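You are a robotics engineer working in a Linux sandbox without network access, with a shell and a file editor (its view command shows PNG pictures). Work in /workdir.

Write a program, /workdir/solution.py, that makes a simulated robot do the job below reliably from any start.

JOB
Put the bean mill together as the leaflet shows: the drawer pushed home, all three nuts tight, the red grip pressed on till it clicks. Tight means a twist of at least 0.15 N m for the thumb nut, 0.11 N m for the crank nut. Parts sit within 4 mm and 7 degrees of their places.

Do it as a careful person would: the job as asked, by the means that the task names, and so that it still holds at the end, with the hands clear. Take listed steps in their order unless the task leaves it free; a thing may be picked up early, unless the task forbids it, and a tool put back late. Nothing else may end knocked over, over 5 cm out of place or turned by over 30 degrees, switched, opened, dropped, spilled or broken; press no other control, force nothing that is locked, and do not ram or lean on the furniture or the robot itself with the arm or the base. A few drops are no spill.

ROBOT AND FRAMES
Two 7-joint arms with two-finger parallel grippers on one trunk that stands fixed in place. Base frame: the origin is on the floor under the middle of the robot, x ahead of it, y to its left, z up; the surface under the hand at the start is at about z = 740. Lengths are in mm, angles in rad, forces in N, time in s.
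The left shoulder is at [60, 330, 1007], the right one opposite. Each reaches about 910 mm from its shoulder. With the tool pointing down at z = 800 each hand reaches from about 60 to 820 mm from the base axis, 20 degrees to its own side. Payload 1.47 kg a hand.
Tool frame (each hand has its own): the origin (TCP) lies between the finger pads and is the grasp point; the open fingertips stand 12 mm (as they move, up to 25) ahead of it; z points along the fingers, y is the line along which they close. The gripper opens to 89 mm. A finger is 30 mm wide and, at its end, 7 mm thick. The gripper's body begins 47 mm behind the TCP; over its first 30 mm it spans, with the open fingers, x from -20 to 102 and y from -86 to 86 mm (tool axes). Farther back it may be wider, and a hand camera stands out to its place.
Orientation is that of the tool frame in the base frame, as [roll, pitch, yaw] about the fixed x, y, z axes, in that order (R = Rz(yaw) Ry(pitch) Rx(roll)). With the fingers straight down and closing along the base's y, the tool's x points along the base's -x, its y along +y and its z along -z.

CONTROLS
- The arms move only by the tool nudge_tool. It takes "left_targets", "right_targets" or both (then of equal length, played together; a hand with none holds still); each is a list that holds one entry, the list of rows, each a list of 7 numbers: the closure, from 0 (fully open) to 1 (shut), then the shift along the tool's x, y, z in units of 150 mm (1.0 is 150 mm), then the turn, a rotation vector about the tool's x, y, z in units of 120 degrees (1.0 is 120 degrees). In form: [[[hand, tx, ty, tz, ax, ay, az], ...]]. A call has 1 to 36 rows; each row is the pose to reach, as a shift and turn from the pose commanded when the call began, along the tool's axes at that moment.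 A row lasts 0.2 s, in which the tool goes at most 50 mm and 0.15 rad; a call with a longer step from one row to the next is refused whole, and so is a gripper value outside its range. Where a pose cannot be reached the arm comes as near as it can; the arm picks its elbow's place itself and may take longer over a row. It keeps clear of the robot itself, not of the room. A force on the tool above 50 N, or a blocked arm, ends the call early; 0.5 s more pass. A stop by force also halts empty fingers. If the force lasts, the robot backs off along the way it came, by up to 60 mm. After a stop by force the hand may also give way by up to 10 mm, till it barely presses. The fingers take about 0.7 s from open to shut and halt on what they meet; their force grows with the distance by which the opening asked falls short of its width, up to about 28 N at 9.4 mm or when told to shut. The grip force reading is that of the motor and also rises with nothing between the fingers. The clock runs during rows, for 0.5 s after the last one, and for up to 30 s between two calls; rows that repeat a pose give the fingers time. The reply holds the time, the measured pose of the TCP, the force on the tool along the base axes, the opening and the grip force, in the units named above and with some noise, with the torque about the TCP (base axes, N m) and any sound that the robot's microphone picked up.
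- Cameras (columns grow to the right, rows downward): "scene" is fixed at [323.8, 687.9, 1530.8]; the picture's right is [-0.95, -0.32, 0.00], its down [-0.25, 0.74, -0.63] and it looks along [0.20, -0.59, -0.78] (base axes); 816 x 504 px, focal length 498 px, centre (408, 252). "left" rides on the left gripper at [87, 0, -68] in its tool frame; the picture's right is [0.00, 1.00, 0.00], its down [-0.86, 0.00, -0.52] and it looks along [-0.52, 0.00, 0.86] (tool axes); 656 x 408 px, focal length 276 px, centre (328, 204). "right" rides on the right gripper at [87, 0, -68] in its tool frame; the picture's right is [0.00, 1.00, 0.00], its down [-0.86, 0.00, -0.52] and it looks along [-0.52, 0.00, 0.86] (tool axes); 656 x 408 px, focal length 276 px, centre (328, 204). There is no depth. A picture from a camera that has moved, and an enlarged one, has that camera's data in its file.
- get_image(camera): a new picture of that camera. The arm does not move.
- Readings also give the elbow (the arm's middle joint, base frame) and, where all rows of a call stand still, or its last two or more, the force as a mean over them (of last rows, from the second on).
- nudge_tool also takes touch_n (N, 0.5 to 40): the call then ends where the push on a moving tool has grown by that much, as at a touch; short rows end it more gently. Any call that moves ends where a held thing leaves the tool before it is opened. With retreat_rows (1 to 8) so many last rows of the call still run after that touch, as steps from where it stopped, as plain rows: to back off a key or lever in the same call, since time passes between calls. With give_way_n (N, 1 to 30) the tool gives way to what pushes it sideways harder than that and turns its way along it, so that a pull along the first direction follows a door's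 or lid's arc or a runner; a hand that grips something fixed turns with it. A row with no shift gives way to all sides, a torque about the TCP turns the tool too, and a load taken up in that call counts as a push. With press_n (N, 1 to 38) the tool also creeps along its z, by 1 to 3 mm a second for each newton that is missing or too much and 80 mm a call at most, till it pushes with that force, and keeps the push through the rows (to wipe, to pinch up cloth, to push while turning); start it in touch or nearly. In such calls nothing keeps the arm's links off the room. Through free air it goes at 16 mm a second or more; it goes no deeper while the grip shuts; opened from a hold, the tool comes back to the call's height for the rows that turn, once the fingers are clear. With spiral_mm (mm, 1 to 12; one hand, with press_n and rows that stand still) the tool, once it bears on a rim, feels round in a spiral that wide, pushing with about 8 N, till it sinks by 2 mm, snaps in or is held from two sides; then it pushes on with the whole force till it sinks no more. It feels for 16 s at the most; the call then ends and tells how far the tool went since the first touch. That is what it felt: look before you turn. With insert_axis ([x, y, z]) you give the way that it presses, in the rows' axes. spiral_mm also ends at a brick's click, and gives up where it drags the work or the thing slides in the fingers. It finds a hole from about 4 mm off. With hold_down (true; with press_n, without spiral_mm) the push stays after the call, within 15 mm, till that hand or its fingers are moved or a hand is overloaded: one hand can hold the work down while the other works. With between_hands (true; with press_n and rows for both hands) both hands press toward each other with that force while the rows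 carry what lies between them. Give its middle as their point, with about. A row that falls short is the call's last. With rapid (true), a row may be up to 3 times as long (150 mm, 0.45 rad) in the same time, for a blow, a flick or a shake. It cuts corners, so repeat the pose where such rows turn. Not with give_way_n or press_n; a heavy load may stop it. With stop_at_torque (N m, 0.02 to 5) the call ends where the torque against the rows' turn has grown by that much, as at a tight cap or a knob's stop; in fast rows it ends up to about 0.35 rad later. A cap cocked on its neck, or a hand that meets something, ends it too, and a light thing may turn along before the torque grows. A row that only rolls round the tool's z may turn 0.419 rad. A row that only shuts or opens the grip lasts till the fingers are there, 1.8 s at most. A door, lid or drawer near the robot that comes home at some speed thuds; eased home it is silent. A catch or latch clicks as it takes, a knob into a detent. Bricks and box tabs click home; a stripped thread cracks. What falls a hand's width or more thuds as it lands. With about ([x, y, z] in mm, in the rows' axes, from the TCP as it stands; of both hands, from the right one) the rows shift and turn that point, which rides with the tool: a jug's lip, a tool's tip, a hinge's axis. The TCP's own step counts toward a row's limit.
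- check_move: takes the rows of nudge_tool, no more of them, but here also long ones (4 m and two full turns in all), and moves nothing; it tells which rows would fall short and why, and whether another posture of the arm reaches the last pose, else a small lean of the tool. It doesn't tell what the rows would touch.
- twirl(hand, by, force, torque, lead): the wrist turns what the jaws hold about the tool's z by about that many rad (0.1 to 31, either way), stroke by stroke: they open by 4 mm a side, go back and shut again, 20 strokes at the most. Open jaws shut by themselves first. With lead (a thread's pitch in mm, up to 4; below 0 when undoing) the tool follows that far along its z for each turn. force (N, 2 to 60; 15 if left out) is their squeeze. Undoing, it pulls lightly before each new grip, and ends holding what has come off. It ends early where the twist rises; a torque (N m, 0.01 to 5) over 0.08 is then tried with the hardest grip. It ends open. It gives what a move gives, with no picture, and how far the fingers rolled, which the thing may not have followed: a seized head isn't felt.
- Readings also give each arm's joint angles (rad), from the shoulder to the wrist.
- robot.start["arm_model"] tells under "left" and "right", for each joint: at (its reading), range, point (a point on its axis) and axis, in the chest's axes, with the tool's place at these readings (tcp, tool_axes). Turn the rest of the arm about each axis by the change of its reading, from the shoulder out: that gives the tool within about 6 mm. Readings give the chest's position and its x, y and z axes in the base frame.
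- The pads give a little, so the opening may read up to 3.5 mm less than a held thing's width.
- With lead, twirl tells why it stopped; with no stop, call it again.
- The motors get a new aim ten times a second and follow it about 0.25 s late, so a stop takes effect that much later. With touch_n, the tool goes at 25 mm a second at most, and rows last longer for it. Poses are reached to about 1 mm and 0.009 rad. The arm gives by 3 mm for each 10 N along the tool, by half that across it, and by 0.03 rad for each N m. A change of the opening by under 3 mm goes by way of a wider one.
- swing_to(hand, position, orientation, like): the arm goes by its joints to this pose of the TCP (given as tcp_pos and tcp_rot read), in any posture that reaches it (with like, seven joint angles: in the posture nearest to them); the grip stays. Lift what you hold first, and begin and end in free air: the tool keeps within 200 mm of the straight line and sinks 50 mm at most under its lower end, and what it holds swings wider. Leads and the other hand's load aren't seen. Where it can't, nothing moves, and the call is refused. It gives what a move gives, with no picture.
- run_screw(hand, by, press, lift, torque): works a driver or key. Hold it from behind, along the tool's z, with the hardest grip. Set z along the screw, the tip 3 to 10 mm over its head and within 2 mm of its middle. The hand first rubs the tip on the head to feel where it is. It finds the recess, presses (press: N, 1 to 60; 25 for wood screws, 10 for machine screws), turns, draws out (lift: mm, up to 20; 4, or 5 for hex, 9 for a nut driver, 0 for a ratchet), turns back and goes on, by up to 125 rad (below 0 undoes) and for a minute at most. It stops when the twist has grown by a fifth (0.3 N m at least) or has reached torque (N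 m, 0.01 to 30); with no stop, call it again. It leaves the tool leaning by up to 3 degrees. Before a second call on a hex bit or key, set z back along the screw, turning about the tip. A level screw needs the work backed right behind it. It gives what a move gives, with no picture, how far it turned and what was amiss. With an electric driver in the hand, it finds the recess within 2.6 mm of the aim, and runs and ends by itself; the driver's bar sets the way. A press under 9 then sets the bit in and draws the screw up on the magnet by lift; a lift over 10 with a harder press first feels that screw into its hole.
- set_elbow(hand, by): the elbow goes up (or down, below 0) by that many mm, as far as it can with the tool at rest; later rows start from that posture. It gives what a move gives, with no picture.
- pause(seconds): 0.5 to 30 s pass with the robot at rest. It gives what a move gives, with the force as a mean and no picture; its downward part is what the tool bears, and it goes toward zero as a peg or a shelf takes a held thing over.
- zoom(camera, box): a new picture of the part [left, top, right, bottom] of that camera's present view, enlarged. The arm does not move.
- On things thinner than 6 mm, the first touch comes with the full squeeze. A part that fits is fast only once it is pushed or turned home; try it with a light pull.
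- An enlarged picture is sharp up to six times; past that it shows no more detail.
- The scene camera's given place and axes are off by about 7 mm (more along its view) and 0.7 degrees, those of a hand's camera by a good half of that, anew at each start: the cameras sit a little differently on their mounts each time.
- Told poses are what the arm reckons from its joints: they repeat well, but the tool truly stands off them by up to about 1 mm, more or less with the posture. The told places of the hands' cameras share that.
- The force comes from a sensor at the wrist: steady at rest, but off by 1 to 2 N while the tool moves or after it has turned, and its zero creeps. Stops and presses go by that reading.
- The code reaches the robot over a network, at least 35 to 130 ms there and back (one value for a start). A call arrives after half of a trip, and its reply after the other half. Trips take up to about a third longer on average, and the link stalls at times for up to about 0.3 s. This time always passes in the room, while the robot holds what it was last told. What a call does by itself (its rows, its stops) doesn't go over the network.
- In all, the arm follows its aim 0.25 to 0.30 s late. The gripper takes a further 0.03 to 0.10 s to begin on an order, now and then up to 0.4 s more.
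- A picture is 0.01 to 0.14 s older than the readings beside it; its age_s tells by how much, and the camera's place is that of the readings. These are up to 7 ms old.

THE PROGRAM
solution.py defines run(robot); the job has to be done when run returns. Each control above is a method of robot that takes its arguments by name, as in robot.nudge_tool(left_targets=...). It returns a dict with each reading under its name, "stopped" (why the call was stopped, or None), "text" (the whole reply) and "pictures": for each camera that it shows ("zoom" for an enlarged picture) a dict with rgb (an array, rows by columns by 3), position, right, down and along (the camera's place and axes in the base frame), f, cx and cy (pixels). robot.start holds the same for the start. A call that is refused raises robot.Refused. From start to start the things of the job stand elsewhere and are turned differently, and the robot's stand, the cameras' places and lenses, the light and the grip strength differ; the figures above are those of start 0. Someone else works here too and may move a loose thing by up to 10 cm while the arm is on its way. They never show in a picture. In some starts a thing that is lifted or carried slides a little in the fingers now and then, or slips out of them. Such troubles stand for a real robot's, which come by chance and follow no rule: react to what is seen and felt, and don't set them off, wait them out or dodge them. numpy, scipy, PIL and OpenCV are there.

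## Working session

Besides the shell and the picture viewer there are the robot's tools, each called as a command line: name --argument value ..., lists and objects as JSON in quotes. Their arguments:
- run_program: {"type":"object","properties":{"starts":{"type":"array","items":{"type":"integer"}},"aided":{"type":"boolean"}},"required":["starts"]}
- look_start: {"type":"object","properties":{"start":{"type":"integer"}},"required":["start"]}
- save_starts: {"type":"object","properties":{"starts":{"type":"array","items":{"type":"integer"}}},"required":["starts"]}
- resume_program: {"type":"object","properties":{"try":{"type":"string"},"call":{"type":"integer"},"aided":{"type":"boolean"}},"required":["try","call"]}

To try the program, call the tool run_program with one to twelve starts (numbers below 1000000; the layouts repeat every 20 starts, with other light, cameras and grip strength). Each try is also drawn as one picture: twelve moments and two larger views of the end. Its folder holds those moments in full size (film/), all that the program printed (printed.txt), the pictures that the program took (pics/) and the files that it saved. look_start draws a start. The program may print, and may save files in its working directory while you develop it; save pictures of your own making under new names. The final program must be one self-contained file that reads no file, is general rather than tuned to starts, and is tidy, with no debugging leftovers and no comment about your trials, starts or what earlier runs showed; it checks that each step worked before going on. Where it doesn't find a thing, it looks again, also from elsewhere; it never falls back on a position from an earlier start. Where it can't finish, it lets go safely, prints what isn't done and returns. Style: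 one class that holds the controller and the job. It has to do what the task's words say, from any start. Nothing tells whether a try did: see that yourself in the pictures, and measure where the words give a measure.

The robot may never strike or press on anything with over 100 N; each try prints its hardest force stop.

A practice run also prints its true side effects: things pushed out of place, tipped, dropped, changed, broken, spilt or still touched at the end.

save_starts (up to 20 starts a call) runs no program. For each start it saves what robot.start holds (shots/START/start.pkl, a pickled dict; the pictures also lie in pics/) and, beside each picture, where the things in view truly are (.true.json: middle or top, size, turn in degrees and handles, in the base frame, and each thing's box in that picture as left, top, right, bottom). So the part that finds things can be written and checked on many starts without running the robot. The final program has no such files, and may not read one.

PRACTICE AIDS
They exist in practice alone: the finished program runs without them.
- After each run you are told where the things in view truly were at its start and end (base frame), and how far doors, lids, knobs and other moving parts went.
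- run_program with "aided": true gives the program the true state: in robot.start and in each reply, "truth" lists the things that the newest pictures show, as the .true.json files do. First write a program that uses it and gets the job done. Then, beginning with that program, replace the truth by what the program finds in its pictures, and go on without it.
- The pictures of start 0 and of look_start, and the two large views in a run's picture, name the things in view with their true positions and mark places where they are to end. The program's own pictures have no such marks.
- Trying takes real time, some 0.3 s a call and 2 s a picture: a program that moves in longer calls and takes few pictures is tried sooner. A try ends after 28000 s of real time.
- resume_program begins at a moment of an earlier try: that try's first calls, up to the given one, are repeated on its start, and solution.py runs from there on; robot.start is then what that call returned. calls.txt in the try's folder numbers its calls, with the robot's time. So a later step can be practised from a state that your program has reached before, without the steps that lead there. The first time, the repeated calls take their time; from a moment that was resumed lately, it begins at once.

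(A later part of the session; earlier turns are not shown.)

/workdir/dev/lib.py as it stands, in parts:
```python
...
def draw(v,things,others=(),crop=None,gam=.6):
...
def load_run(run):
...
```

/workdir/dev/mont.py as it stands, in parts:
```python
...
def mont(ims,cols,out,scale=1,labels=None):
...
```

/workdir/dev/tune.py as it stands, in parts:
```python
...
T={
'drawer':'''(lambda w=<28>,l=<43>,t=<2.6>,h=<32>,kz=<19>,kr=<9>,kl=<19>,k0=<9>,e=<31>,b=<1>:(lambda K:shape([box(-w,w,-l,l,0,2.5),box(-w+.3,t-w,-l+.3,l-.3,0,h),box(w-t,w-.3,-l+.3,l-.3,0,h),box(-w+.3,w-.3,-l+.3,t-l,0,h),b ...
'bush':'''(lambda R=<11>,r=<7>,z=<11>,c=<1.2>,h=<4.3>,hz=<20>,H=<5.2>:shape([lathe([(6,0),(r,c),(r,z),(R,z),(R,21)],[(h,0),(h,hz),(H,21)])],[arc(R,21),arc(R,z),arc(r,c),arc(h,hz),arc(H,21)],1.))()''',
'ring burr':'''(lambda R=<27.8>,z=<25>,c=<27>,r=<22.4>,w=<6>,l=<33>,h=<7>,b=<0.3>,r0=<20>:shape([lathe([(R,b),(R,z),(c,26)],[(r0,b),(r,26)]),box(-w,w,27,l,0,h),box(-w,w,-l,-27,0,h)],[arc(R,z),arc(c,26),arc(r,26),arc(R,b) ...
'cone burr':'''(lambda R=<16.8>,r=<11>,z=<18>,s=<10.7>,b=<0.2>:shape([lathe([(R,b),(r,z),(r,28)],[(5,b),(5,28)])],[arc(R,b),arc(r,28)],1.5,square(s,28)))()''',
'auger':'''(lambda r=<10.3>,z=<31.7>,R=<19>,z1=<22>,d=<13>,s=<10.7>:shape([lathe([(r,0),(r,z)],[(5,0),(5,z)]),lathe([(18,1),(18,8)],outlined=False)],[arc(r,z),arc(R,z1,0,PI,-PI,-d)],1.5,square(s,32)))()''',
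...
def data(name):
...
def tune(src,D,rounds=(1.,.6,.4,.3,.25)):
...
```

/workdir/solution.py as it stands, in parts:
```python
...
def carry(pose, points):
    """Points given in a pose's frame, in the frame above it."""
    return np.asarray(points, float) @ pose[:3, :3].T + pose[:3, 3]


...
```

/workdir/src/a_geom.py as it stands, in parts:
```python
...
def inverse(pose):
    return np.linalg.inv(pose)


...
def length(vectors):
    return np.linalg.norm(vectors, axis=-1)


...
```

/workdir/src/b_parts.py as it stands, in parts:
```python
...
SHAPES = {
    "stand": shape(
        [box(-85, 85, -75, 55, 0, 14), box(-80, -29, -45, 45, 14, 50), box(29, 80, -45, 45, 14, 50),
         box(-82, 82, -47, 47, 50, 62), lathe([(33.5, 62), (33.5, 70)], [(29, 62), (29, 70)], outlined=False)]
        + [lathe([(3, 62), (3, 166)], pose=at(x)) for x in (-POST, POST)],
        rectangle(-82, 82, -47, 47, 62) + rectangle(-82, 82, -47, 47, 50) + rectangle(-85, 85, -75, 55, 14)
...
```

```bash
cd /workdir && cat dev/devtail.py dev/lib.py dev/m1.py dev/m2.py dev/m3.py dev/m4.py
```

```text
# ---------------- development only
import pickle,time,zlib,base64,traceback
np.set_printoptions(suppress=True,linewidth=200,precision=2)
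def show(p): return f"{p[:3,3].round(1)} yaw {np.degrees(yaw_of(p)):.1f} lean {np.degrees(lean_of(p)):.1f}"
NAMES={'mill stand':('stand',(0,10)),'meal drawer':('drawer',(0,9.5)),'bearing bush':('bush',(0,0)),'mill spindle':('spindle',(0,0)),'cone burr':('cone burr',(0,0)),'ring burr':('ring burr',(0,0)),'feed auger':('auger',(0,0)),'bean hopper':('hopper',(0,0)),'bearing bridge':('bridge',(0,0)),'mill crank':('crank',(-37,0)),'thumb nut':('thumb nut',(0,0)),'crank nut':('crank nut',(0,0)),'crank grip':('grip',(0,0)),'spindle block':('block',(-24,0))}
def true_pose(t):
    n,o=NAMES[t['name']];return n,at(*t['centre'][:2],t['foot_top_z'][0],np.radians(t['yaw']))@at(*o)
LEAF=shape([box(-210,210,-96+k*10,96,k*26,k*26+27) for k in range(10)],[],14)
def things_from_truth(truth):
    T=[SimpleNamespace(name=a,shape=SHAPES[a],pose=p,fitted=False) for a,p in [true_pose(t) for t in truth if t['name'] in NAMES]]
    return T+[SimpleNamespace(name='leaflet',shape=LEAF,pose=at(*t['centre'][:2],740,np.radians(t['yaw'])),fitted=False) for t in truth if t['name']=='mill leaflet']
LOG=[];D=SimpleNamespace(n=0,pics=0,views=[],fits=[])
def log(*a):
    s=' '.join(str(x) for x in a)
    with open('log.txt','a') as f: f.write(s+'\n')
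class Dev(BeanMill):
    def call(self,control,**a):
        r=super().call(control,**a);D.n+=1
        if control in('zoom','get_image'): D.pics+=1;return r
        h=a.get('hand') or ('left' if 'left_targets' in a else 'right')
        opts={k:(np.round(v,2).tolist() if not isinstance(v,(str,bool)) else v) for k,v in a.items() if 'targets' not in k and k not in('hand','like','position','orientation')}
        extra=[l for l in r['text'].split('\n') if not l.startswith(('left','right','chest','time_s','stopped')) and l.strip()]
        log(f"  #{D.n} t{r.get('time_s',0):.0f} {control[:5]} {h[0]} {self.tool(h)[:3,3].round(1)} w{self.width(h)} F{self.force(h).round(1)} T{np.round(self.state[h+'_wrist_torque'],2)} j7 {self.state[h+'_joint angles'][6]:.1f}",opts or '',(r['stopped'] or '').replace('the force on the tool changed by as much as was asked','TOUCH').split('; the commanded')[0],' | '.join(extra)[:400])
        return r
    def look(self,hand,*a,**k):
        v=super().look(hand,*a,**k);v.number=D.pics
        D.views.append(dict(number=D.pics,hand=hand,tool=v.tool,width=self.width(hand),correction=self.correction[hand],things=[(t.name,t.pose) for t in self.things]))
        return v
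    def refit(self,thing,views,*a,**k):
        before=thing.pose;ok=super().refit(thing,views,*a,**k)
        d,r=difference(before,thing.pose)
        log(f" fit {thing.name} pics {[v.number for v in views]} {ok} agree {agreement(thing.shape,thing.pose,views):.2f} moved {d.round(2)} {np.degrees(r).round(1)} -> {show(thing.pose)}")
        D.fits.append(dict(name=thing.name,pics=[v.number for v in views],pose=thing.pose,before=before,ok=ok,held=any(thing is t for t in self.held.values())))
        return ok
    def truth(self,*names,fresh=True):
        if fresh: self.call('zoom',camera='scene',box=self.scene_box())
        T=self.state.get('truth',[])
        for t in T:
            if t['name'] in NAMES and NAMES[t['name']][0] in names:
                S=true_pose([u for u in T if u['name']=='mill stand'][0])[1]
                log(' TRUTH',t['name'],show(inverse(S)@true_pose(t)[1]) if t['name']!='mill stand' else show(S),'tilt',t['tilt'],'top',t['foot_top_z'][1]-740)
    def scene_box(self):
        c=project(self.scene,carry(self.thing('stand').pose,(0,0,110)));return [float(c[0]-122),float(c[1]-75),float(c[0]+122),float(c[1]+75)]
    def save(self):
        d={k:v for k,v in self.__dict__.items() if k!='robot'}
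        d['state']={k:v for k,v in self.state.items() if k!='pictures'}
        for v in list(self.lenses.values())+[self.scene]: v.channels=None;v.fields={}
        keep=[t.shape for t in self.things]
        for t in self.things:
            if t.name in SHAPES or t.shape is LEAF: t.shape=None
        pickle.dump(d,open(f'state{D.n}.pkl','wb'))
        for t,s in zip(self.things,keep): t.shape=s
        log('SAVED',D.n)
    @classmethod
    def begin(cls,robot):
        if 'RESUME' in globals():
            m=cls.__new__(cls);m.__dict__=pickle.loads(zlib.decompress(base64.b64decode(RESUME)));m.robot=robot;m.state.update(robot.start);D.n=RESUME_N
            for t in m.things:
                if t.shape is None: t.shape=SHAPES.get(t.name,LEAF)
            return m,True
        m=cls(robot);m.scene=make_view(robot.start['pictures']['scene']);return m,False
def run(robot):
    m,resumed=Dev.begin(robot)
    try: main(m,resumed)
    except Exception:
        log(traceback.format_exc());print(traceback.format_exc()[-600:])
    pickle.dump((D.views,D.fits,robot.start.get('truth')),open('log.pkl','wb'))
import glob,sys,pickle,time,json
sys.path.insert(0,'/workdir/dev')
for _f in sorted(glob.glob('/workdir/src/[a-y]_*.py')):
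    pass
exec(compile(''.join(open(f).read() for f in sorted(glob.glob('/workdir/src/[a-y]_*.py'))),'/workdir/solution.py','exec'))
from mont import mont
np.set_printoptions(suppress=True,linewidth=200,precision=2)
def corr(x): return at(*x[:3])@turn(*x[3:6])
def rgb_of(v):
    M=np.array([[1/3,1,.5],[1/3,-1,.5],[1/3,0,-1]])
    return np.clip(np.exp(v.channels@np.linalg.inv(M))-12,0,255)
def draw(v,things,others=(),crop=None,gam=.6):
    im=(255*(rgb_of(v)[...,::-1]/255.)**gam).astype(np.uint8).copy();P=[]
    for form,pose in things:
        for _,(p,t) in sighted(form,pose,[v]): P.append(project(v,carry(pose,p)))
    P=np.vstack(P) if P else np.zeros((0,2))
    if crop and len(P):
        c=(P.min(0)+P.max(0))/2;s=crop/((P.max(0)-P.min(0)).max()*1.2+10)
        A=np.array([[s,0,crop/2-s*c[0]],[0,s,crop/2-s*c[1]]]);im=cv2.warpAffine(im,A,(crop,crop),flags=cv2.INTER_CUBIC);P=P*s+A[:,2]
    elif crop: im=cv2.resize(im,(crop,crop*408//656))
    for u,w in P: cv2.circle(im,(int(u*16),int(w*16)),14,(255,0,255),-1,cv2.LINE_AA,4)
    return im[::-1,::-1].copy()
def show(p): return f"{p[:3,3].round(2)} yaw {np.degrees(yaw_of(p)):.1f} lean {np.degrees(lean_of(p)):.1f}"
NAMES={'mill stand':('stand',(0,10)),'meal drawer':('drawer',(0,9.5)),'bearing bush':('bush',(0,0)),'mill spindle':('spindle',(0,0)),'cone burr':('cone burr',(0,0)),'ring burr':('ring burr',(0,0)),'feed auger':('auger',(0,0)),'bean hopper':('hopper',(0,0)),'bearing bridge':('bridge',(0,0)),'mill crank':('crank',(-37,0)),'thumb nut':('thumb nut',(0,0)),'crank nut':('crank nut',(0,0)),'crank grip':('grip',(0,0)),'spindle block':('block',(-24,0))}
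def true_pose(t):
    n,o=NAMES[t['name']];return n,at(*t['centre'][:2],t['foot_top_z'][0],np.radians(t['yaw']))@at(*o)
def load_pic(run,n):
    f=glob.glob(f'{run}/pics/{n:03d}_*.png')[0];p=json.load(open(f[:-4]+'.json'));p['rgb']=cv2.imread(f)[...,::-1];return p
def load_log(run):
    log,truth=pickle.load(open(run+'/log.pkl','rb'))
    F=[f for f in sorted(glob.glob(run+'/pics/*.png')) if '/000_' not in f]
    assert len(F)==len(log),(len(F),len(log))
    for e,f in zip(log,F): e['n']=int(f.split('/')[-1][:3])
    return log,truth
exec(open('/workdir/dev/devtail.py').read().split('LOG=[]')[0])
def load_run(run):
    views,fits,truth=pickle.load(open(run+'/log.pkl','rb'))[:3]
    F=[f for f in sorted(glob.glob(run+'/pics/*.png'),key=lambda f:int(f.split('/')[-1].split('_')[0])) if '/000_' not in f]
    import re
    g=re.search(r'RESUME_N= (\d+)',open(run+'/solution.py').read())
    if g: F=F[sum(1 for l in open(run+'/calls.txt').read().split('\n')[:int(g[1])] if l.endswith(('zoom','get_image'))):]
    def view(e):
        f=F[e['number']-1];p=json.load(open(f[:-4]+'.json'));p['rgb']=cv2.imread(f)[...,::-1]
        v=make_view(p,e['correction']);v.tool=e['tool'];v.hand=e['hand'];v.number=e['number']
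        v.covers=[(finger_shape(e['width']),e['tool'])]+[(SHAPES[n],q) for n,q in e['things'] if n in SHAPES];return v
    return {e['number']:e for e in views},view,fits,truth
def main(m,resumed):
    if not resumed:
        m.unfold()
        m.things=things_from_truth(m.robot.start['truth'])
        for h in HANDS:
            m.make_room_for(h)
            S=m.thing('stand');V=[]
            sg=1 if h=='left' else -1
            m.travel(h,at(S.pose[0,3]+20,S.pose[1,3]+sg*90,1060,PI)@DOWN@turn(y=.543))
            log('cal',m.calibrate(h),difference(np.eye(4),m.correction[h]))
            V.append(m.look(h,carry(S.pose,S.shape.cloud)))
            m.travel(h,at(S.pose[0,3]-100,S.pose[1,3],1000,PI)@DOWN@turn(y=.543))
            V.append(m.look(h,carry(S.pose,S.shape.cloud)))
            m.refit(S,V,(3,3,2,0,0,.03),4)
        m.k=0;m.save()
    while m.k<len(STEPS) and m.k<STOP:
        st=STEPS[m.k];log('=== STEP',st.name)
        part=[t for t in m.things if t.name==st.name and not t.fitted][0];base=m.thing(st.base);S=m.thing('stand')
        try:
            if st.name=='drawer': drawer(m,st,part,S)
            else: place(m,st,part,base,S)
        except RuntimeError as e:
            P=min([t.pose for t in things_from_truth(m.state['truth']) if t.name==part.name],key=lambda p:length(p[:3,3]-part.pose[:3,3]))
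            if 'not where' in str(e) and length(P[:3,3]-part.pose[:3,3])>5: part.pose=P;log('MOVED');continue
            raise
        part.fitted=True;m.k+=1;m.truth('stand','spindle',st.name);m.save()
def drawer(m,st,part,S):
    seat=lambda y,z=0:S.pose@st.seat@at(0,y,z)
    p=m.plan(part,[seat(-42)],80);h=p.hand
    m.pick_up(h,part,p.grasp)
    m.travel(h,seat(-97,60)@inverse(part.grasp))
    v=m.look(h,carry(S.pose,S.shape.cloud));m.refit(S,[v],(2,2,0,0,0,.02),3)
    m.look_at_load(h)
    m.carry_to(h,seat(-97,2),5,touch_n=4)
    m.hover(h,seat(-95,2))
    m.carry_to(h,seat(-43,2),4,touch_n=4)
    m.carry_to(h,seat(-43,-2),1,touch_n=3)
    m.let_go(h);m.shift(h,(0,0,30));m.truth('drawer','stand')
    m.asked[h]=8
    push=lambda y,z:seat(y-62-16,z)@at(*-p.grasp[:3,3])@at(z=10+fingertip(8))@p.grasp
    m.follow(h,[push(-52,30),push(-52,0)],10)
    m.follow(h,[push(-8,0)],4,touch_n=5)
    m.follow(h,[push(6,0)],1,touch_n=4)
    log('push at',show(inverse(push(0,0))@m.tool(h)))
    m.follow(h,[push(-10,0),push(-10,90)])
    part.pose=seat(0)
    m.refit(part,[m.look(h,carry(part.pose,part.shape.cloud))],(1,1,0,0,0,.01),4)
DROP={'cone burr':39,'auger':7,'grip':0}
def place(m,st,part,base,S):
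    sym=part.shape.symmetry or PI/12
    local=[st.seat@at(yaw=a) for a in np.arange(0,2*PI-.01,sym)]
    if st.name=='crank': local=[min(local,key=lambda s:abs(wrapped(yaw_of(base.pose@s)-yaw_of(S.pose))))]
    drop=DROP.get(st.name,0)
    def seat(s,z):
        q=base.pose@raised(s,z);return at(*q[:3,3],yaw_of(q))
    p=m.plan(part,[seat(s,drop) for s in local],st.entry+20-drop,(0,.25,.4,.5,-.25));h=p.hand;s=local[p.seat]
    log('plan',h,p.cost,show(p.grasp))
    m.pick_up(h,part,p.grasp)
    top=seat(s,st.entry+7)@inverse(part.grasp)
    spot=carry(seat(s,st.entry),[(x,y,z) for x in(-25,25) for y in(-25,25) for z in(0,-25)])
    aside=nudged(top,unit(top[:3,0]*(1,1,0))*-75+(0,0,15))
    while hand_gap(aside,m.width(h),m.cloud())<16 or cKDTree(m.cloud()).query(carry(aside@part.grasp,part.shape.cloud))[0].min()<12: aside=raised(aside,10)
    V=[]
    if m.slack(h,[aside])[0]>0:
        m.travel(h,aside);V=[m.look(h,spot)]
    m.travel(h,top)
    m.look_at_load(h)
    V.append(m.look(h,spot))
    m.refit(base,V,(1,1,1,.02,.02,.1) if base.name=='spindle' else (2,2,1,0,0,.02),3)
    if st.name=='bridge':
        sp=m.thing('spindle');m.refit(sp,V,(1,1,1,.02,.02,.1),3)
    m.hover(h,seat(s,st.entry+2))
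    m.look(h,carry(seat(s,st.entry),[(0,0,0)]),15)
    r=m.carry_to(h,seat(s,max(st.entry-8,drop)),1,touch_n=4)
    if not r['stopped']: r=m.carry_to(h,seat(s,drop+6 if drop==0 else drop),3,touch_n=4) if st.entry>14 else r
    if not r['stopped'] and not drop: r=m.carry_to(h,seat(s,-4),1,touch_n=4)
    left=part.pose[2,3]-seat(s,0)[2,3];log('LEFT',left,show(inverse(seat(s,0))@part.pose))
    if left>drop+3 or 'nut' in st.name or st.name=='grip':
        m.look(h,carry(part.pose,[(0,0,0)]),25);m.truth(st.name,'spindle');m.hand=h;m.seat=s;m.save();raise RuntimeError('stuck')
    m.let_go(h);part.pose=seat(s,0)
    m.shift(h,(0,0,st.entry-drop+30),15)
    m.refit(part,[m.look(h,carry(part.pose,part.shape.cloud))],(.5,.5,3,0,0,.03))
STOP=9
main1=main
def tw(m,h,total,torque):
    while total>.3:
        r=m.call('twirl',hand=h,by=min(total,30),lead=1,torque=torque);m.asked[h]=m.width(h);total-=r['fingers rolled'];log('   rolled',r['fingers rolled'],r['strokes'],m.state[h+'_elbow'])
        if r['stopped']: return r
def put(m,k):
    st=STEPS[k];log('=== STEP',st.name)
    part=[t for t in m.things if t.name==st.name and not t.fitted][0]
    try: place(m,st,part,m.thing(st.base),m.thing('stand'))
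    except RuntimeError as e:
        if str(e)!='stuck' or st.name=='crank': raise
    part.fitted=True;m.truth('spindle',st.name);return part
SWEEP=shape([lathe([(36,0),(42,40),(72,54),(72,86),(112,88),(112,150),(70,160),(70,330)])],[],8)
def main(m,resumed):
    h=m.hand;A=m.held[h];m.held[h]=None;A.fitted=True
    tw(m,h,37,.25);TA=m.tool(h);m.shift(h,(0,0,70));m.truth('thumb nut','bridge')
    B=put(m,9);g=m.hand;m.held[g]=None
    tw(m,g,60,.25);m.shift(g,(0,0,70));m.truth('thumb nut','bridge','stand')
    m.make_room_for(h);m.asked[h]=40;TA=at(*TA[:3,3],PI+.4)@DOWN;m.travel(h,raised(TA,30));m.follow(h,[TA],5);tw(m,h,8,.25);m.shift(h,(0,0,70));m.truth('thumb nut','bridge','stand')
    C=put(m,10)
    m.save()
    N=put(m,11);h=m.hand;m.held[h]=None
    tw(m,h,5,.18);m.truth('crank','crank nut');m.look(h,carry(C.pose,C.shape.cloud))
    m.save()
    tw(m,h,12,.18);m.truth('crank','crank nut')
def main(m,resumed):
    h=m.hand;N=m.held[h];m.held[h]=None;N.fitted=True;S=m.thing('stand');C=m.thing('crank')
    m.open_to(h,36,2);m.shift(h,(0,0,60))
    g,h='right','left'
    axis=S.pose@at(z=189)
    cloud=np.vstack([m.cloud(),carry(axis,SWEEP.cloud)])
    P=np.array([S.pose@at(yaw=-a)@at(76,0,173,yaw)@DOWN@turn(y=t)@at(z=-20) for a in (.4,) for yaw in np.arange(24)*PI/12 for t in(-1.2,-1.0,-.8,.8,1.,1.2)])
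    c=m.effort(g,P,4,cloud,60);log('feasible',np.isfinite(c).sum(),np.sort(c)[:5]);stop=P[c.argmin()];log(stop,postures(m.arms[g],[stop]))
    m.asked[g]=4;m.travel(g,stop);log(m.state[g+'_joint angles'],m.state[g+'_elbow'])
    m.asked[h]=38
    yaw=np.arctan2(*(N.pose[:2,3]-m.arms[h].points[0,:2])[::-1])+PI
    T=lambda:at(*N.pose[:3,3],yaw)@at(z=30.1)@DOWN
    m.travel(h,raised(T(),45));m.refit(N,[m.look(h,carry(N.pose,N.shape.cloud))],(3,3,0,0,0,0),6)
    m.follow(h,[T()],5,touch_n=5);m.settle(h,T());m.truth('crank')
    tw(m,h,60,.18);m.truth('crank','crank nut','stand');m.call('get_image',camera='scene')
    log(m.force(g))
    tw(m,h,4,.18);m.truth('crank','crank nut','stand')
    m.shift(h,(0,0,60));m.make_room_for(g);m.shift(g,(0,0,70))
    m.refit(C,[],(0,0,0,0,0,0));C.pose=at(*S.pose[:2,3],912.5,np.radians([t for t in m.state['truth'] if t['name']=='mill crank'][0]['yaw']))
    G=put(m,12);h=m.hand
    m.save()
    for f in(8,14,20,26,32):
        r=m.play(h,[m.tool(h)]*10,press_n=f);m.truth('grip','crank');log(r['text'][-300:].replace('\n','|') if 'click' in r['text'] else '',[k for k in r if not k.startswith(('left','right'))])
        if 'click' in r['text']: break
    m.look(h,carry(G.pose,G.shape.cloud),20)
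    m.shift(h,(0,0,12),1,touch_n=f+4);m.truth('grip','crank')
    m.let_go(h);m.shift(h,(0,0,60));m.truth('grip','crank','stand')
    seat=lambda y,z=0:S.pose@STEPS[0].seat@at(0,y,z)
    push=lambda y,z:seat(y-62-16,z+8)@at(yaw=-PI/2)@DOWN@at(z=-25)
    m.save()
    push=lambda y,z:seat(y-62-6,z+10)@at(yaw=0)@DOWN@turn(x=0)@at(z=-25)
    push=lambda y,z:seat(y-62-12,z+16)@at(yaw=-PI/2)@DOWN@turn(y=.9)@at(z=-25)
    log('gap',hand_gap(push(0,0),8,m.cloud([m.thing('drawer')])),m.slack(h,[push(-15,0)]))
    m.asked[h]=8;m.travel(h,push(-25,0))
    for f in(4,5,5,5):
        m.follow(h,[push(15,0)],1,touch_n=f);m.truth('drawer','stand')
    m.follow(h,[push(-25,0)])
ROWS=((420,0.1,190,450),(520,0.45,400,660),(640,0.6,620,910))
LANES={'left':(290,50),'right':(-190,)}
def main(m,resumed):
    m.unfold()
    for h in HANDS:
        m.make_room_for(h)
        def st(x,y,tilt):
            p=at(x,y,1085,PI)@DOWN@turn(y=tilt);return nudged(p,(x-(p@m.told_mount[h])[0,3],0,0))
        m.travel(h,st(560,LANES[h][0],.55));log('cal',m.calibrate(h))
        for k,y in enumerate(LANES[h]):
            for x,tilt,x0,x1 in ROWS[::1-2*(k%2)]:
                m.travel(h,st(x,y,tilt));log(m.slack(h,[m.tool(h)]),m.state[h+'_elbow'])
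                for s in(-1,1): m.look(h,[(a,y+s*b,750) for a in(x0,x1) for b in(-50,330)],0)
```

```bash
cd /workdir && cat dev/tune.py dev/mont.py; ls runs/013_start12 runs/014_start12; ls runs/013_start12/pics | wc -l; ls runs/013_start12/pics | tail -8; ls runs/014_start12/pics | tail -30; ls runs/015_start20 runs/015_start20/pics | head -70
```

```text
from lib import *
import re
T={
'drawer':'''(lambda w=<28>,l=<43>,t=<2.6>,h=<32>,kz=<19>,kr=<9>,kl=<19>,k0=<9>,e=<31>,b=<1>:(lambda K:shape([box(-w,w,-l,l,0,2.5),box(-w+.3,t-w,-l+.3,l-.3,0,h),box(w-t,w-.3,-l+.3,l-.3,0,h),box(-w+.3,w-.3,-l+.3,t-l,0,h),box(-w+.3,w-.3,l-t,l-.3,0,h),lathe([(4,0),(4,k0),(kr,k0),(kr,kl)],pose=K)],rectangle(-w,w,-l,l,h,4)+rectangle(t-w,w-t,t-l,l-t,h,3)+rectangle(-w,w,-l,l,b,4)+[carry(K,arc(kr,kl)),carry(K,arc(kr,k0))],2.))(at(0,-l,kz)@turn(x=PI/2)))()''',
'bush':'''(lambda R=<11>,r=<7>,z=<11>,c=<1.2>,h=<4.3>,hz=<20>,H=<5.2>:shape([lathe([(6,0),(r,c),(r,z),(R,z),(R,21)],[(h,0),(h,hz),(H,21)])],[arc(R,21),arc(R,z),arc(r,c),arc(h,hz),arc(H,21)],1.))()''',
'ring burr':'''(lambda R=<27.8>,z=<25>,c=<27>,r=<22.4>,w=<6>,l=<33>,h=<7>,b=<0.3>,r0=<20>:shape([lathe([(R,b),(R,z),(c,26)],[(r0,b),(r,26)]),box(-w,w,27,l,0,h),box(-w,w,-l,-27,0,h)],[arc(R,z),arc(c,26),arc(r,26),arc(R,b),arc(r0,b)],2.,[[(-w,28*s,h),(-w,l*s,h),(w,l*s,h),(w,28*s,h)] for s in(-1,1)]))()''',
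'cone burr':'''(lambda R=<16.8>,r=<11>,z=<18>,s=<10.7>,b=<0.2>:shape([lathe([(R,b),(r,z),(r,28)],[(5,b),(5,28)])],[arc(R,b),arc(r,28)],1.5,square(s,28)))()''',
'auger':'''(lambda r=<10.3>,z=<31.7>,R=<19>,z1=<22>,d=<13>,s=<10.7>:shape([lathe([(r,0),(r,z)],[(5,0),(5,z)]),lathe([(18,1),(18,8)],outlined=False)],[arc(r,z),arc(R,z1,0,PI,-PI,-d)],1.5,square(s,32)))()''',
'hopper':'''(lambda R=<47>,r=<44>,n=<32>,i=<22>,iz=<7>,z=<46>:shape([lathe([(n,0),(n,12),(R,z),(R,58)],[(28.5,0),(28.5,iz-1),(i,iz-1),(i,iz+2),(r,47),(r,58)])],[arc(R,58),arc(r,58),arc(n,0),arc(i,iz)],3))()''',
'bridge':'''(lambda l=<80>,w=<11>,h=<9>,R=<10.5>,r=<5.3>,z=<29>,p=<3.9>,P=<68>:shape([box(-l,l,-w,w,0,h),lathe([(R,h),(R,30)],[(r,h),(r,z),(6.3,30.1)])],rectangle(-l,l,-w,w,h)+rectangle(-l,l,-w,w,0),3,[arc(R,30),arc(r,z),arc(p,h,-P),arc(p,h,P)]))()''',
'thumb nut':'''(lambda R=<12.7>,r=<12.2>,n=<9>,z=<5>,c=<5.8>,h=<3.2>,hz=<14>:shape([lathe([(n,0),(n,z),(R,z),(R,14),(r,15)],[(h,0),(h,hz),(c,15)])],[arc(r,15),arc(R,z),arc(n,0),arc(c,15),arc(h,hz)],1.))()''',
'crank nut':'''(lambda R=<11.2>,r=<10.7>,n=<9>,z=<5>,c=<5.8>,h=<3.2>,hz=<16>:shape([lathe([(n,0),(n,z),(R,z),(R,16),(r,17)],[(h,0),(h,hz),(c,17)])],[arc(r,17),arc(R,z),arc(n,0),arc(c,17),arc(h,hz)],1.))()''',
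'crank':'''(lambda R=<11>,H=<12>,s=<7.6>,w=<7>,W=<7.5>,h=<6>,A=<78>,p=<3.8>,t=<3.3>,T=<24>:shape([lathe([(R,0),(R,H)],[(3.5,0),(3.5,H)]),box(9,82,-6.5,6.5,0,h),lathe([(p,h),(p,T-1),(t,T)],pose=at(A))],[arc(R,H),arc(R,0),arc(W,h,A,-PI/2,PI/2),arc(t,T,A)]+[[(10,w*k,z),(A,W*k,z)] for k in(-1,1) for z in(0,h)],1.5,square(s,H)))()''',
'grip':'''(lambda a=<9.5>,b=<12.2>,c=<12.4>,d=<9>,e=<11.5>:shape([lathe([(a,0),(b,14),(c,24),(e,30),(d,34)])],[arc(d,34),arc(a,0)],1.))()''',
'spindle':'''(lambda a=<5>,z0=<20>,z1=<81>,r=<4.8>,z2=<121.5>,b=<3.5>,z3=<131.5>,m=<2.9>,t=<2>:shape([lathe([(4,0),(4,z0)]),box(-a,a,-a,a,z0,z1),lathe([(r,z1),(r,z2)]),box(-b,b,-b,b,z2,z3),lathe([(m,z3),(m,146),(t,147)])],uprights(-a,a,-a,a,z0,z1)+uprights(-b,b,-b,b,z2,z3)+[arc(r,z2)],1.5,square(2*a,z1)+square(2*a,z0)+square(2*b,z3)+[arc(t,147)]))()''',
'stand':'''(lambda X=<85>,Y0=<75>,Y1=<55>,h=<14>,x=<82>,y=<47>,z0=<50>,z=<62>,R=<33.5>,r=<29>,zr=<70>,a=<20>,b=<11.5>,c=<7.5>,zc=<62>,P=<68>,p=<3>:shape([box(-X,X,-Y0,Y1,0,h),box(-80,-29,-45,45,h,z0),box(29,80,-45,45,h,z0),box(-x,x,-y,y,z0,min(z,zc)),lathe([(R,z),(R,zr)],[(r,z),(r,zr)],outlined=False)]+[lathe([(p,z),(p,166)],pose=at(k)) for k in(-P,P)],rectangle(-x,x,-y,y,z)+rectangle(-x,x,-y,y,z0)+rectangle(-X,X,-Y0,Y1,h)+rectangle(-X,X,-Y0,Y1,0)+[arc(a,z),arc(b,zc)]+[arc(q,zr,0,k-1.25,k+1.25) for q in(r,R) for k in(0,PI)],4.,[arc(c,zc)]))()''',
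'block':'''(lambda a=<26>,b=<74>,w=<30>,h=<24>,r=<7.5>:shape([box(-a,b,-w,w,0,h)],rectangle(-a,b,-w,w,h)+rectangle(-a,b,-w,w,0)+uprights(-a,b,-w,w,0,h),4.,[arc(r,h,50)]))()''',
}
def data(name):
    out=[]
    for run in ('011_start12','013_start12','014_start12'):
        V,view,fits,_=load_run('../runs/'+run)
        for f in [f for f in fits if f['name']==name and f['ok']][:7]: out.append([[view(V[n]) for n in f['pics']],f['pose'],(2,2,.5,.005,.005,.03)])
    for run in sorted(glob.glob('../runs/015*')):
        V,view,fits,truth=load_run(run);th=things_from_truth(truth)
        for t in [t for t in th if t.name==name][:1]:
            vs=[view(e) for e in V.values() if not np.allclose(e['correction'],np.eye(4))]
            vs=[v for v in vs if in_frame(v,project(v,carry(t.pose,t.shape.cloud))).mean()>.95][-1:]
            for v in vs:
                v.covers=[(o.shape,o.pose) for o in th if o is not t and o.name!='leaflet']
                out.append([[v],search(t.shape,[t.pose],disc(5,.5),[v],.7)[0][1],(3,3,0,0,0,.03)])
    for o in out:
        for v in o[0]: v.covers=[c for c in v.covers if c[0] is not SHAPES[name]]
    return out
def tune(src,D,rounds=(1.,.6,.4,.3,.25)):
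    names=re.findall(r'(\w+)=<',src);p0=np.array([float(x) for x in re.findall(r'<([\d.]+)>',src)]);p=p0.copy()
    def build(p):
        it=iter(p);return eval(re.sub(r'<[\d.]+>',lambda m:repr(float(next(it))),src))
    for width in rounds:
        f=build(p);fs=[build(p+.05*e) for e in np.eye(len(p))];H=np.eye(len(p))*2;g=(p0-p)*2;A=[]
        for o in D:
            o[1]=pose=fit(f,o[1],o[0],o[2],max(width,.5));A.append(agreement(f,pose,o[0],.2));J=[];R=[];W=[]
            for v,ed in sighted(f,pose,o[0]):
                sc=pixels_per_mm(v,carry(pose,f.middle));sp=max(width*sc,1.0);off=np.linspace(-2.5*sp,2.5*sp,int(8*sp)|1)
                st,px,nm=edge_profiles(v,pose,ed,off);od=st**2*np.exp(-.5*(off/sp)**2);miss=od@off/(od.sum(1)+1e-9)/sc;cols=[]
                for q in fs:
                    eye=carry(inverse(pose),v.camera[:3,3]);P=np.vstack([q.points,along_curves([l for s in q.solids if s.profile is not None for l in outline(s,eye)],q.step)[0]]);Tg=np.vstack([q.tangents,along_curves([l for s in q.solids if s.profile is not None for l in outline(s,eye)],q.step)[1]])
                    k=cKDTree(np.c_[P,3*Tg]).query(np.c_[ed[0],3*ed[1]])[1];d=P[k]-ed[0];tg=unit(Tg[k]+ed[1]);d-=tg*(d*tg).sum(1)[:,None];d[length(d)>.12]=0
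                    cols.append(((project(v,carry(pose,ed[0]+d))-px)*nm).sum(1)/.05/sc)
                for s in np.diag(o[2])*.01: cols.append(((project(v,carry(nudged(pose,s[:3],s[3:]),ed[0]))-px)*nm).sum(1)/.01/sc)
                J.append(np.stack(cols,1));R.append(miss);W.append(od.max(1)/(sp/sc+.1)**2)
            if not J: continue
            J,R,W=np.vstack(J),np.concatenate(R),np.concatenate(W);n=len(p);M=(J.T*W)@J;b=(J.T*W)@R;M[n:,n:]+=np.eye(6)*5
            K=M[:n,n:]@np.linalg.inv(M[n:,n:]);H+=M[:n,:n]-K@M[n:,:n];g+=b[:n]-K@b[n:]
        p=p+np.clip(1.3*np.linalg.solve(H,g),-1,1)
        if width==rounds[0]: a0=np.mean(A)
    return f'{a0:.2f}->{np.mean(A):.2f} '+' '.join(f'{n}={a:g}>{b:.2f}' for n,a,b in zip(names,p0,p))
if __name__=='__main__':
    for name in list(T)[int(sys.argv[1])::2]: print(name,tune(T[name],data(name),(1.5,1.,1.,.6,.6,.4,.3,.25)),flush=True)
import sys,cv2,numpy as np
def mont(ims,cols,out,scale=1,labels=None):
    h=max(i.shape[0] for i in ims);w=max(i.shape[1] for i in ims)
    rows=-(-len(ims)//cols)
    M=np.zeros((rows*h,cols*w,3),np.uint8)
    for k,i in enumerate(ims):
        i=i.copy()
        if labels: cv2.putText(i,labels[k],(4,16),0,.55,(0,255,255),1,cv2.LINE_AA)
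        M[k//cols*h:k//cols*h+i.shape[0],k%cols*w:k%cols*w+i.shape[1]]=i
    if scale!=1: M=cv2.resize(M,None,fx=scale,fy=scale,interpolation=cv2.INTER_AREA if scale<1 else cv2.INTER_CUBIC)
    cv2.imwrite(out,M)
if __name__=='__main__':
    a=sys.argv[1:]; rot='-r' in a; gam='-g' in a
    a=[x for x in a if x not in('-r','-g')]
    ims=[cv2.imread(f) for f in a[3:]]
    if rot: ims=[i[::-1,::-1] for i in ims]
    if gam: ims=[(255*(i/255.)**.65).astype(np.uint8) for i in ims]
    mont(ims,int(a[1]),a[0],float(a[2]),[f.split('/')[-1][:-4] for f in a[3:]])
runs/013_start12:
calls.txt
film
film.png
log.pkl
log.txt
pics
printed.txt
solution.py
state289.pkl
state329.pkl
state355.pkl
state359.pkl

runs/014_start12:
calls.txt
film
film.png
log.pkl
log.txt
pics
printed.txt
solution.py
state398.pkl
state399.pkl
state415.pkl
66
404_zoom.json
404_zoom.png
406_zoom.json
406_zoom.png
407_zoom.json
407_zoom.png
410_zoom.json
410_zoom.png
448_zoom.json
448_zoom.png
449_zoom.json
449_zoom.png
450_zoom.json
450_zoom.png
453_zoom.json
453_zoom.png
455_zoom.json
455_zoom.png
457_zoom.json
457_zoom.png
459_zoom.json
459_zoom.png
461_zoom.json
461_zoom.png
462_zoom.json
462_zoom.png
464_zoom.json
464_zoom.png
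467_zoom.json
467_zoom.png
470_zoom.json
470_zoom.png
472_zoom.json
472_zoom.png
474_zoom.json
474_zoom.png
476_zoom.json
476_zoom.png
runs/015_start20:
calls.txt
film
film.png
log.pkl
log.txt
pics
printed.txt
solution.py

runs/015_start20/pics:
000_left.json
000_left.png
000_right.json
000_right.png
000_scene.json
000_scene.png
008_zoom.json
008_zoom.png
009_zoom.json
009_zoom.png
011_zoom.json
011_zoom.png
012_zoom.json
012_zoom.png
015_zoom.json
015_zoom.png
016_zoom.json
016_zoom.png
018_zoom.json
018_zoom.png
019_zoom.json
019_zoom.png
021_zoom.json
021_zoom.png
023_zoom.json
023_zoom.png
025_zoom.json
025_zoom.png
026_zoom.json
026_zoom.png
028_zoom.json
028_zoom.png
029_zoom.json
029_zoom.png
033_zoom.json
033_zoom.png
034_zoom.json
034_zoom.png
037_zoom.json
037_zoom.png
038_zoom.json
038_zoom.png
040_zoom.json
040_zoom.png
041_zoom.json
041_zoom.png
043_zoom.json
043_zoom.png
044_zoom.json
044_zoom.png
```

View /workdir/start0/pics/000_scene.png

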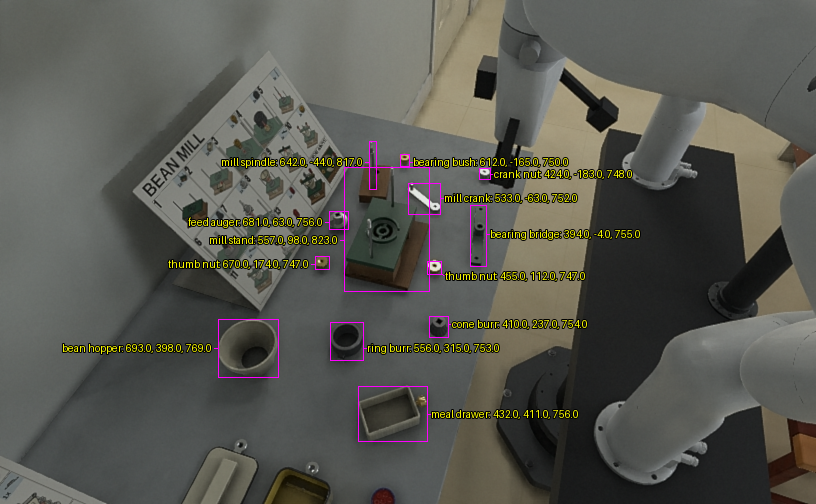

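```bash
cd /workdir/dev && ls ../runs/013_start12/pics/*.png | xargs -n1 basename | tr '\n' ' '; python3 - <<'E'
import re
s=open('lib.py').read()
s=s.replace("""    if g: F=F[sum(1 for l in open(run+'/calls.txt').read().split('\\n')[:int(g[1])] if l.endswith(('zoom','get_image'))):]
""","""    if g: F=[f for f in F if int(f.split('/')[-1].split('_')[0])>int(g[1])]
""")
s=s.replace("f=F[e['number']-1];","f=glob.glob(f\"{run}/pics/{e['call']:03d}_*.png\")[0] if 'call' in e else F[e['number']-1];")
open('lib.py','w').write(s)
from lib import *
for run in ('011_start12','013_start12','014_start12'):
    V,view,fits,_=load_run('../runs/'+run)
    out=[]
    for n,e in V.items():
        try:
            v=view(e);out.append(round(float(length((inverse(e['tool'])@v.camera)[:3,3]-(87,0,-68)))))
        except Exception as x: out.append('x')
    print(run,out)
E
```

```text
304_zoom.png 311_zoom.png 314_zoom.png 319_zoom.png 322_zoom.png 324_zoom.png 325_zoom.png 329_zoom.png 331_zoom.png 332_zoom.png 333_zoom.png 341_zoom.png 346_zoom.png 348_zoom.png 356_zoom.png 360_zoom.png 362_zoom.png 363_zoom.png 369_zoom.png 375_zoom.png 376_zoom.png 379_zoom.png 387_zoom.png 391_zoom.png 393_zoom.png 394_zoom.png 399_zoom.png 402_zoom.png 403_zoom.png 404_zoom.png 406_zoom.png 407_zoom.png 410_zoom.png 011_start12 [2, 2, 7, 6, 2, 2, 4, 5, 6, 6, 7, 7, 7, 5, 5, 5, 5, 6, 5, 5, 7, 7, 6, 7, 7, 7, 7, 4, 5, 5, 6, 6, 5, 6, 7, 7, 6, 7, 7, 7, 7, 7, 7, 6, 7, 7, 7, 7, 8, 7, 7, 7, 7, 7, 7, 5, 5, 5, 5, 5, 5, 5, 5, 5, 5, 6, 6, 5, 5]
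013_start12 [768, 37, 319, 72, 5, 2, 6, 813, 50, 253, 76, 5, 4, 34, 885, 38, 336, 75, 5, 2, 4, 829]
014_start12 [843, 824, 48, 262, 75, 5, 3, 15, 890]
```

```bash
cd /workdir/dev && sed -n 262,275p ../runs/013_start12/calls.txt; tail -3 ../runs/013_start12/calls.txt; grep -o 'RESUME_N=.*' ../runs/01[34]_start12/solution.py | head -4; python3 - <<'E'
s=open('lib.py').read()
s=s.replace("    def view(e):\n","""    if views and 'call' not in views[0] and g:
        P=[np.array(json.load(open(f[:-4]+'.json'))['position']) for f in F]
        k=min(range(-15,16),key=lambda k:sum(length(P[e['number']-1+k]-carry(e['tool'],(87,0,-68)))>12 if 0<=e['number']-1+k<len(F) else 1 for e in views))
        F=F[k:] if k>=0 else [None]*-k+F
    def view(e):
""")
open('lib.py','w').write(s)
from lib import *
for run in ('013_start12','014_start12'):
    V,view,fits,_=load_run('../runs/'+run)
    out=[]
    for n,e in V.items():
        try:
            v=view(e);out.append((n,round(float(length((inverse(e['tool'])@v.camera)[:3,3]-(87,0,-68))))))
        except Exception as x: out.append('x')
    print(run,out)
E
```

```text
262 384.3 s nudge_tool
263 384.4 s zoom
264 384.5 s zoom
265 446.7 s twirl
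266 506.4 s twirl
267 526.8 s twirl
268 527.9 s nudge_tool
269 528.0 s zoom
270 533.8 s nudge_tool
271 533.8 s zoom
272 534.8 s nudge_tool
273 536.2 s nudge_tool
274 537.2 s nudge_tool
275 538.7 s nudge_tool
359 830.0 s zoom
360 877.3 s twirl
361 877.4 s zoom
../runs/013_start12/solution.py:RESUME_N= 264
../runs/014_start12/solution.py:RESUME_N= 355
013_start12 [(2, 5), (3, 5), (4, 5), (5, 5), (6, 5), (7, 5), (8, 5), (13, 5), (14, 5), (15, 5), (16, 5), (17, 5), (18, 5), (19, 5), (21, 5), (22, 5), (23, 5), (24, 5), (25, 5), (26, 5), (27, 5), (31, 5)]
014_start12 [(1, 7), (6, 5), (7, 5), (8, 5), (9, 5), (10, 5), (11, 5), (12, 5), (20, 5)]
```

```bash
cd /workdir/dev && cat > t7.py <<'E'
from tune import *
for name in sys.argv[1:]: print(name,tune(T[name],data(name),(1.,1.,.6,.6,.4,.3,.25)),flush=True)
E
(OMP_NUM_THREADS=1 python3 t7.py 'thumb nut' crank spindle block > /tmp/a.txt 2>&1 &  OMP_NUM_THREADS=1 python3 t7.py 'crank nut' grip stand > /tmp/b.txt 2>&1; wait); cat /tmp/a.txt /tmp/b.txt; python3 - <<'E'
import json
for t in json.load(open('/workdir/shots/0/pics/000_scene.true.json')) if isinstance(json.load(open('/workdir/shots/0/pics/000_scene.true.json')),list) else json.load(open('/workdir/shots/0/pics/000_scene.true.json'))['things']: print({k:v for k,v in t.items() if k in('name','size','handles','tilt')})
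E
```

```text
thumb nut 0.46->0.50 R=12.7>12.69 r=12.2>12.32 n=9>9.10 z=5>4.72 c=5.8>5.85 h=3.2>3.35 hz=14>14.45
crank 0.56->0.57 R=11>10.87 H=12>10.13 s=7.6>7.38 w=7>7.18 W=7.5>8.02 h=6>1.18 A=78>77.49 p=3.8>3.94 t=3.3>3.02 T=24>22.63
spindle 0.32->0.32 a=5>5.06 z0=20>20.18 z1=81>80.44 r=4.8>4.97 z2=121.5>121.21 b=3.5>3.54 z3=131.5>131.19 m=2.9>2.94 t=2>2.18
block 0.71->0.71 a=26>25.95 b=74>73.88 w=30>29.93 h=24>23.59 r=7.5>7.26
crank nut 0.32->0.34 R=11.2>11.39 r=10.7>10.70 n=9>9.11 z=5>4.65 c=5.8>5.82 h=3.2>3.28 hz=16>16.46
grip 0.50->0.49 a=9.5>8.33 b=12.2>11.37 c=12.4>12.50 d=9>9.08 e=11.5>11.62
stand 0.61->0.62 X=85>84.61 Y0=75>74.58 Y1=55>54.77 h=14>13.68 x=82>81.99 y=47>47.17 z0=50>50.05 z=62>60.77 R=33.5>32.96 r=29>28.75 zr=70>70.11 a=20>19.62 b=11.5>12.03 c=7.5>7.22 zc=62>61.50 P=68>67.68 p=3>2.79
{'name': 'mill stand', 'size': [170.0, 130.0, 166.0], 'tilt': 0}
{'name': 'meal drawer', 'size': [56.0, 105.0, 32.0], 'tilt': 0}
{'name': 'bearing bush', 'size': [21.0, 21.0, 21.0], 'tilt': 0}
{'name': 'mill spindle', 'size': [10.0, 10.0, 147.0], 'tilt': 0}
{'name': 'cone burr', 'size': [34.0, 34.0, 28.0], 'tilt': 0}
{'name': 'ring burr', 'size': [55.0, 66.0, 26.0], 'tilt': 0}
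{'name': 'feed auger', 'size': [38.0, 38.0, 32.0], 'tilt': 0}
{'name': 'bean hopper', 'size': [93.0, 93.0, 58.0], 'tilt': 0}
{'name': 'bearing bridge', 'size': [160.0, 22.0, 30.0], 'tilt': 0}
{'name': 'mill crank', 'size': [96.0, 22.0, 24.0], 'tilt': 0}
{'name': 'thumb nut', 'size': [25.0, 25.0, 15.0], 'tilt': 0}
{'name': 'thumb nut', 'size': [25.0, 25.0, 15.0], 'tilt': 0}
{'name': 'crank nut', 'size': [22.0, 22.0, 17.0], 'tilt': 0}
{'name': 'crank grip', 'size': [25.0, 25.0, 34.0], 'tilt': 0}
```

```bash
cd /workdir/dev && cat > t8.py <<'E'
from tune import *
ims=[]
for name,k in (('crank',4),('drawer',4),('grip',2),('crank nut',2),('spindle',4)):
    Dd=data(name)
    for o in Dd[:k-1]+Dd[-1:]:
        ims.append(draw(o[0][-1],[(SHAPES[name],o[1])],crop=380))
mont(ims,4,'/tmp/m.png')
E
python3 t8.py
```

```text
(no output)
```

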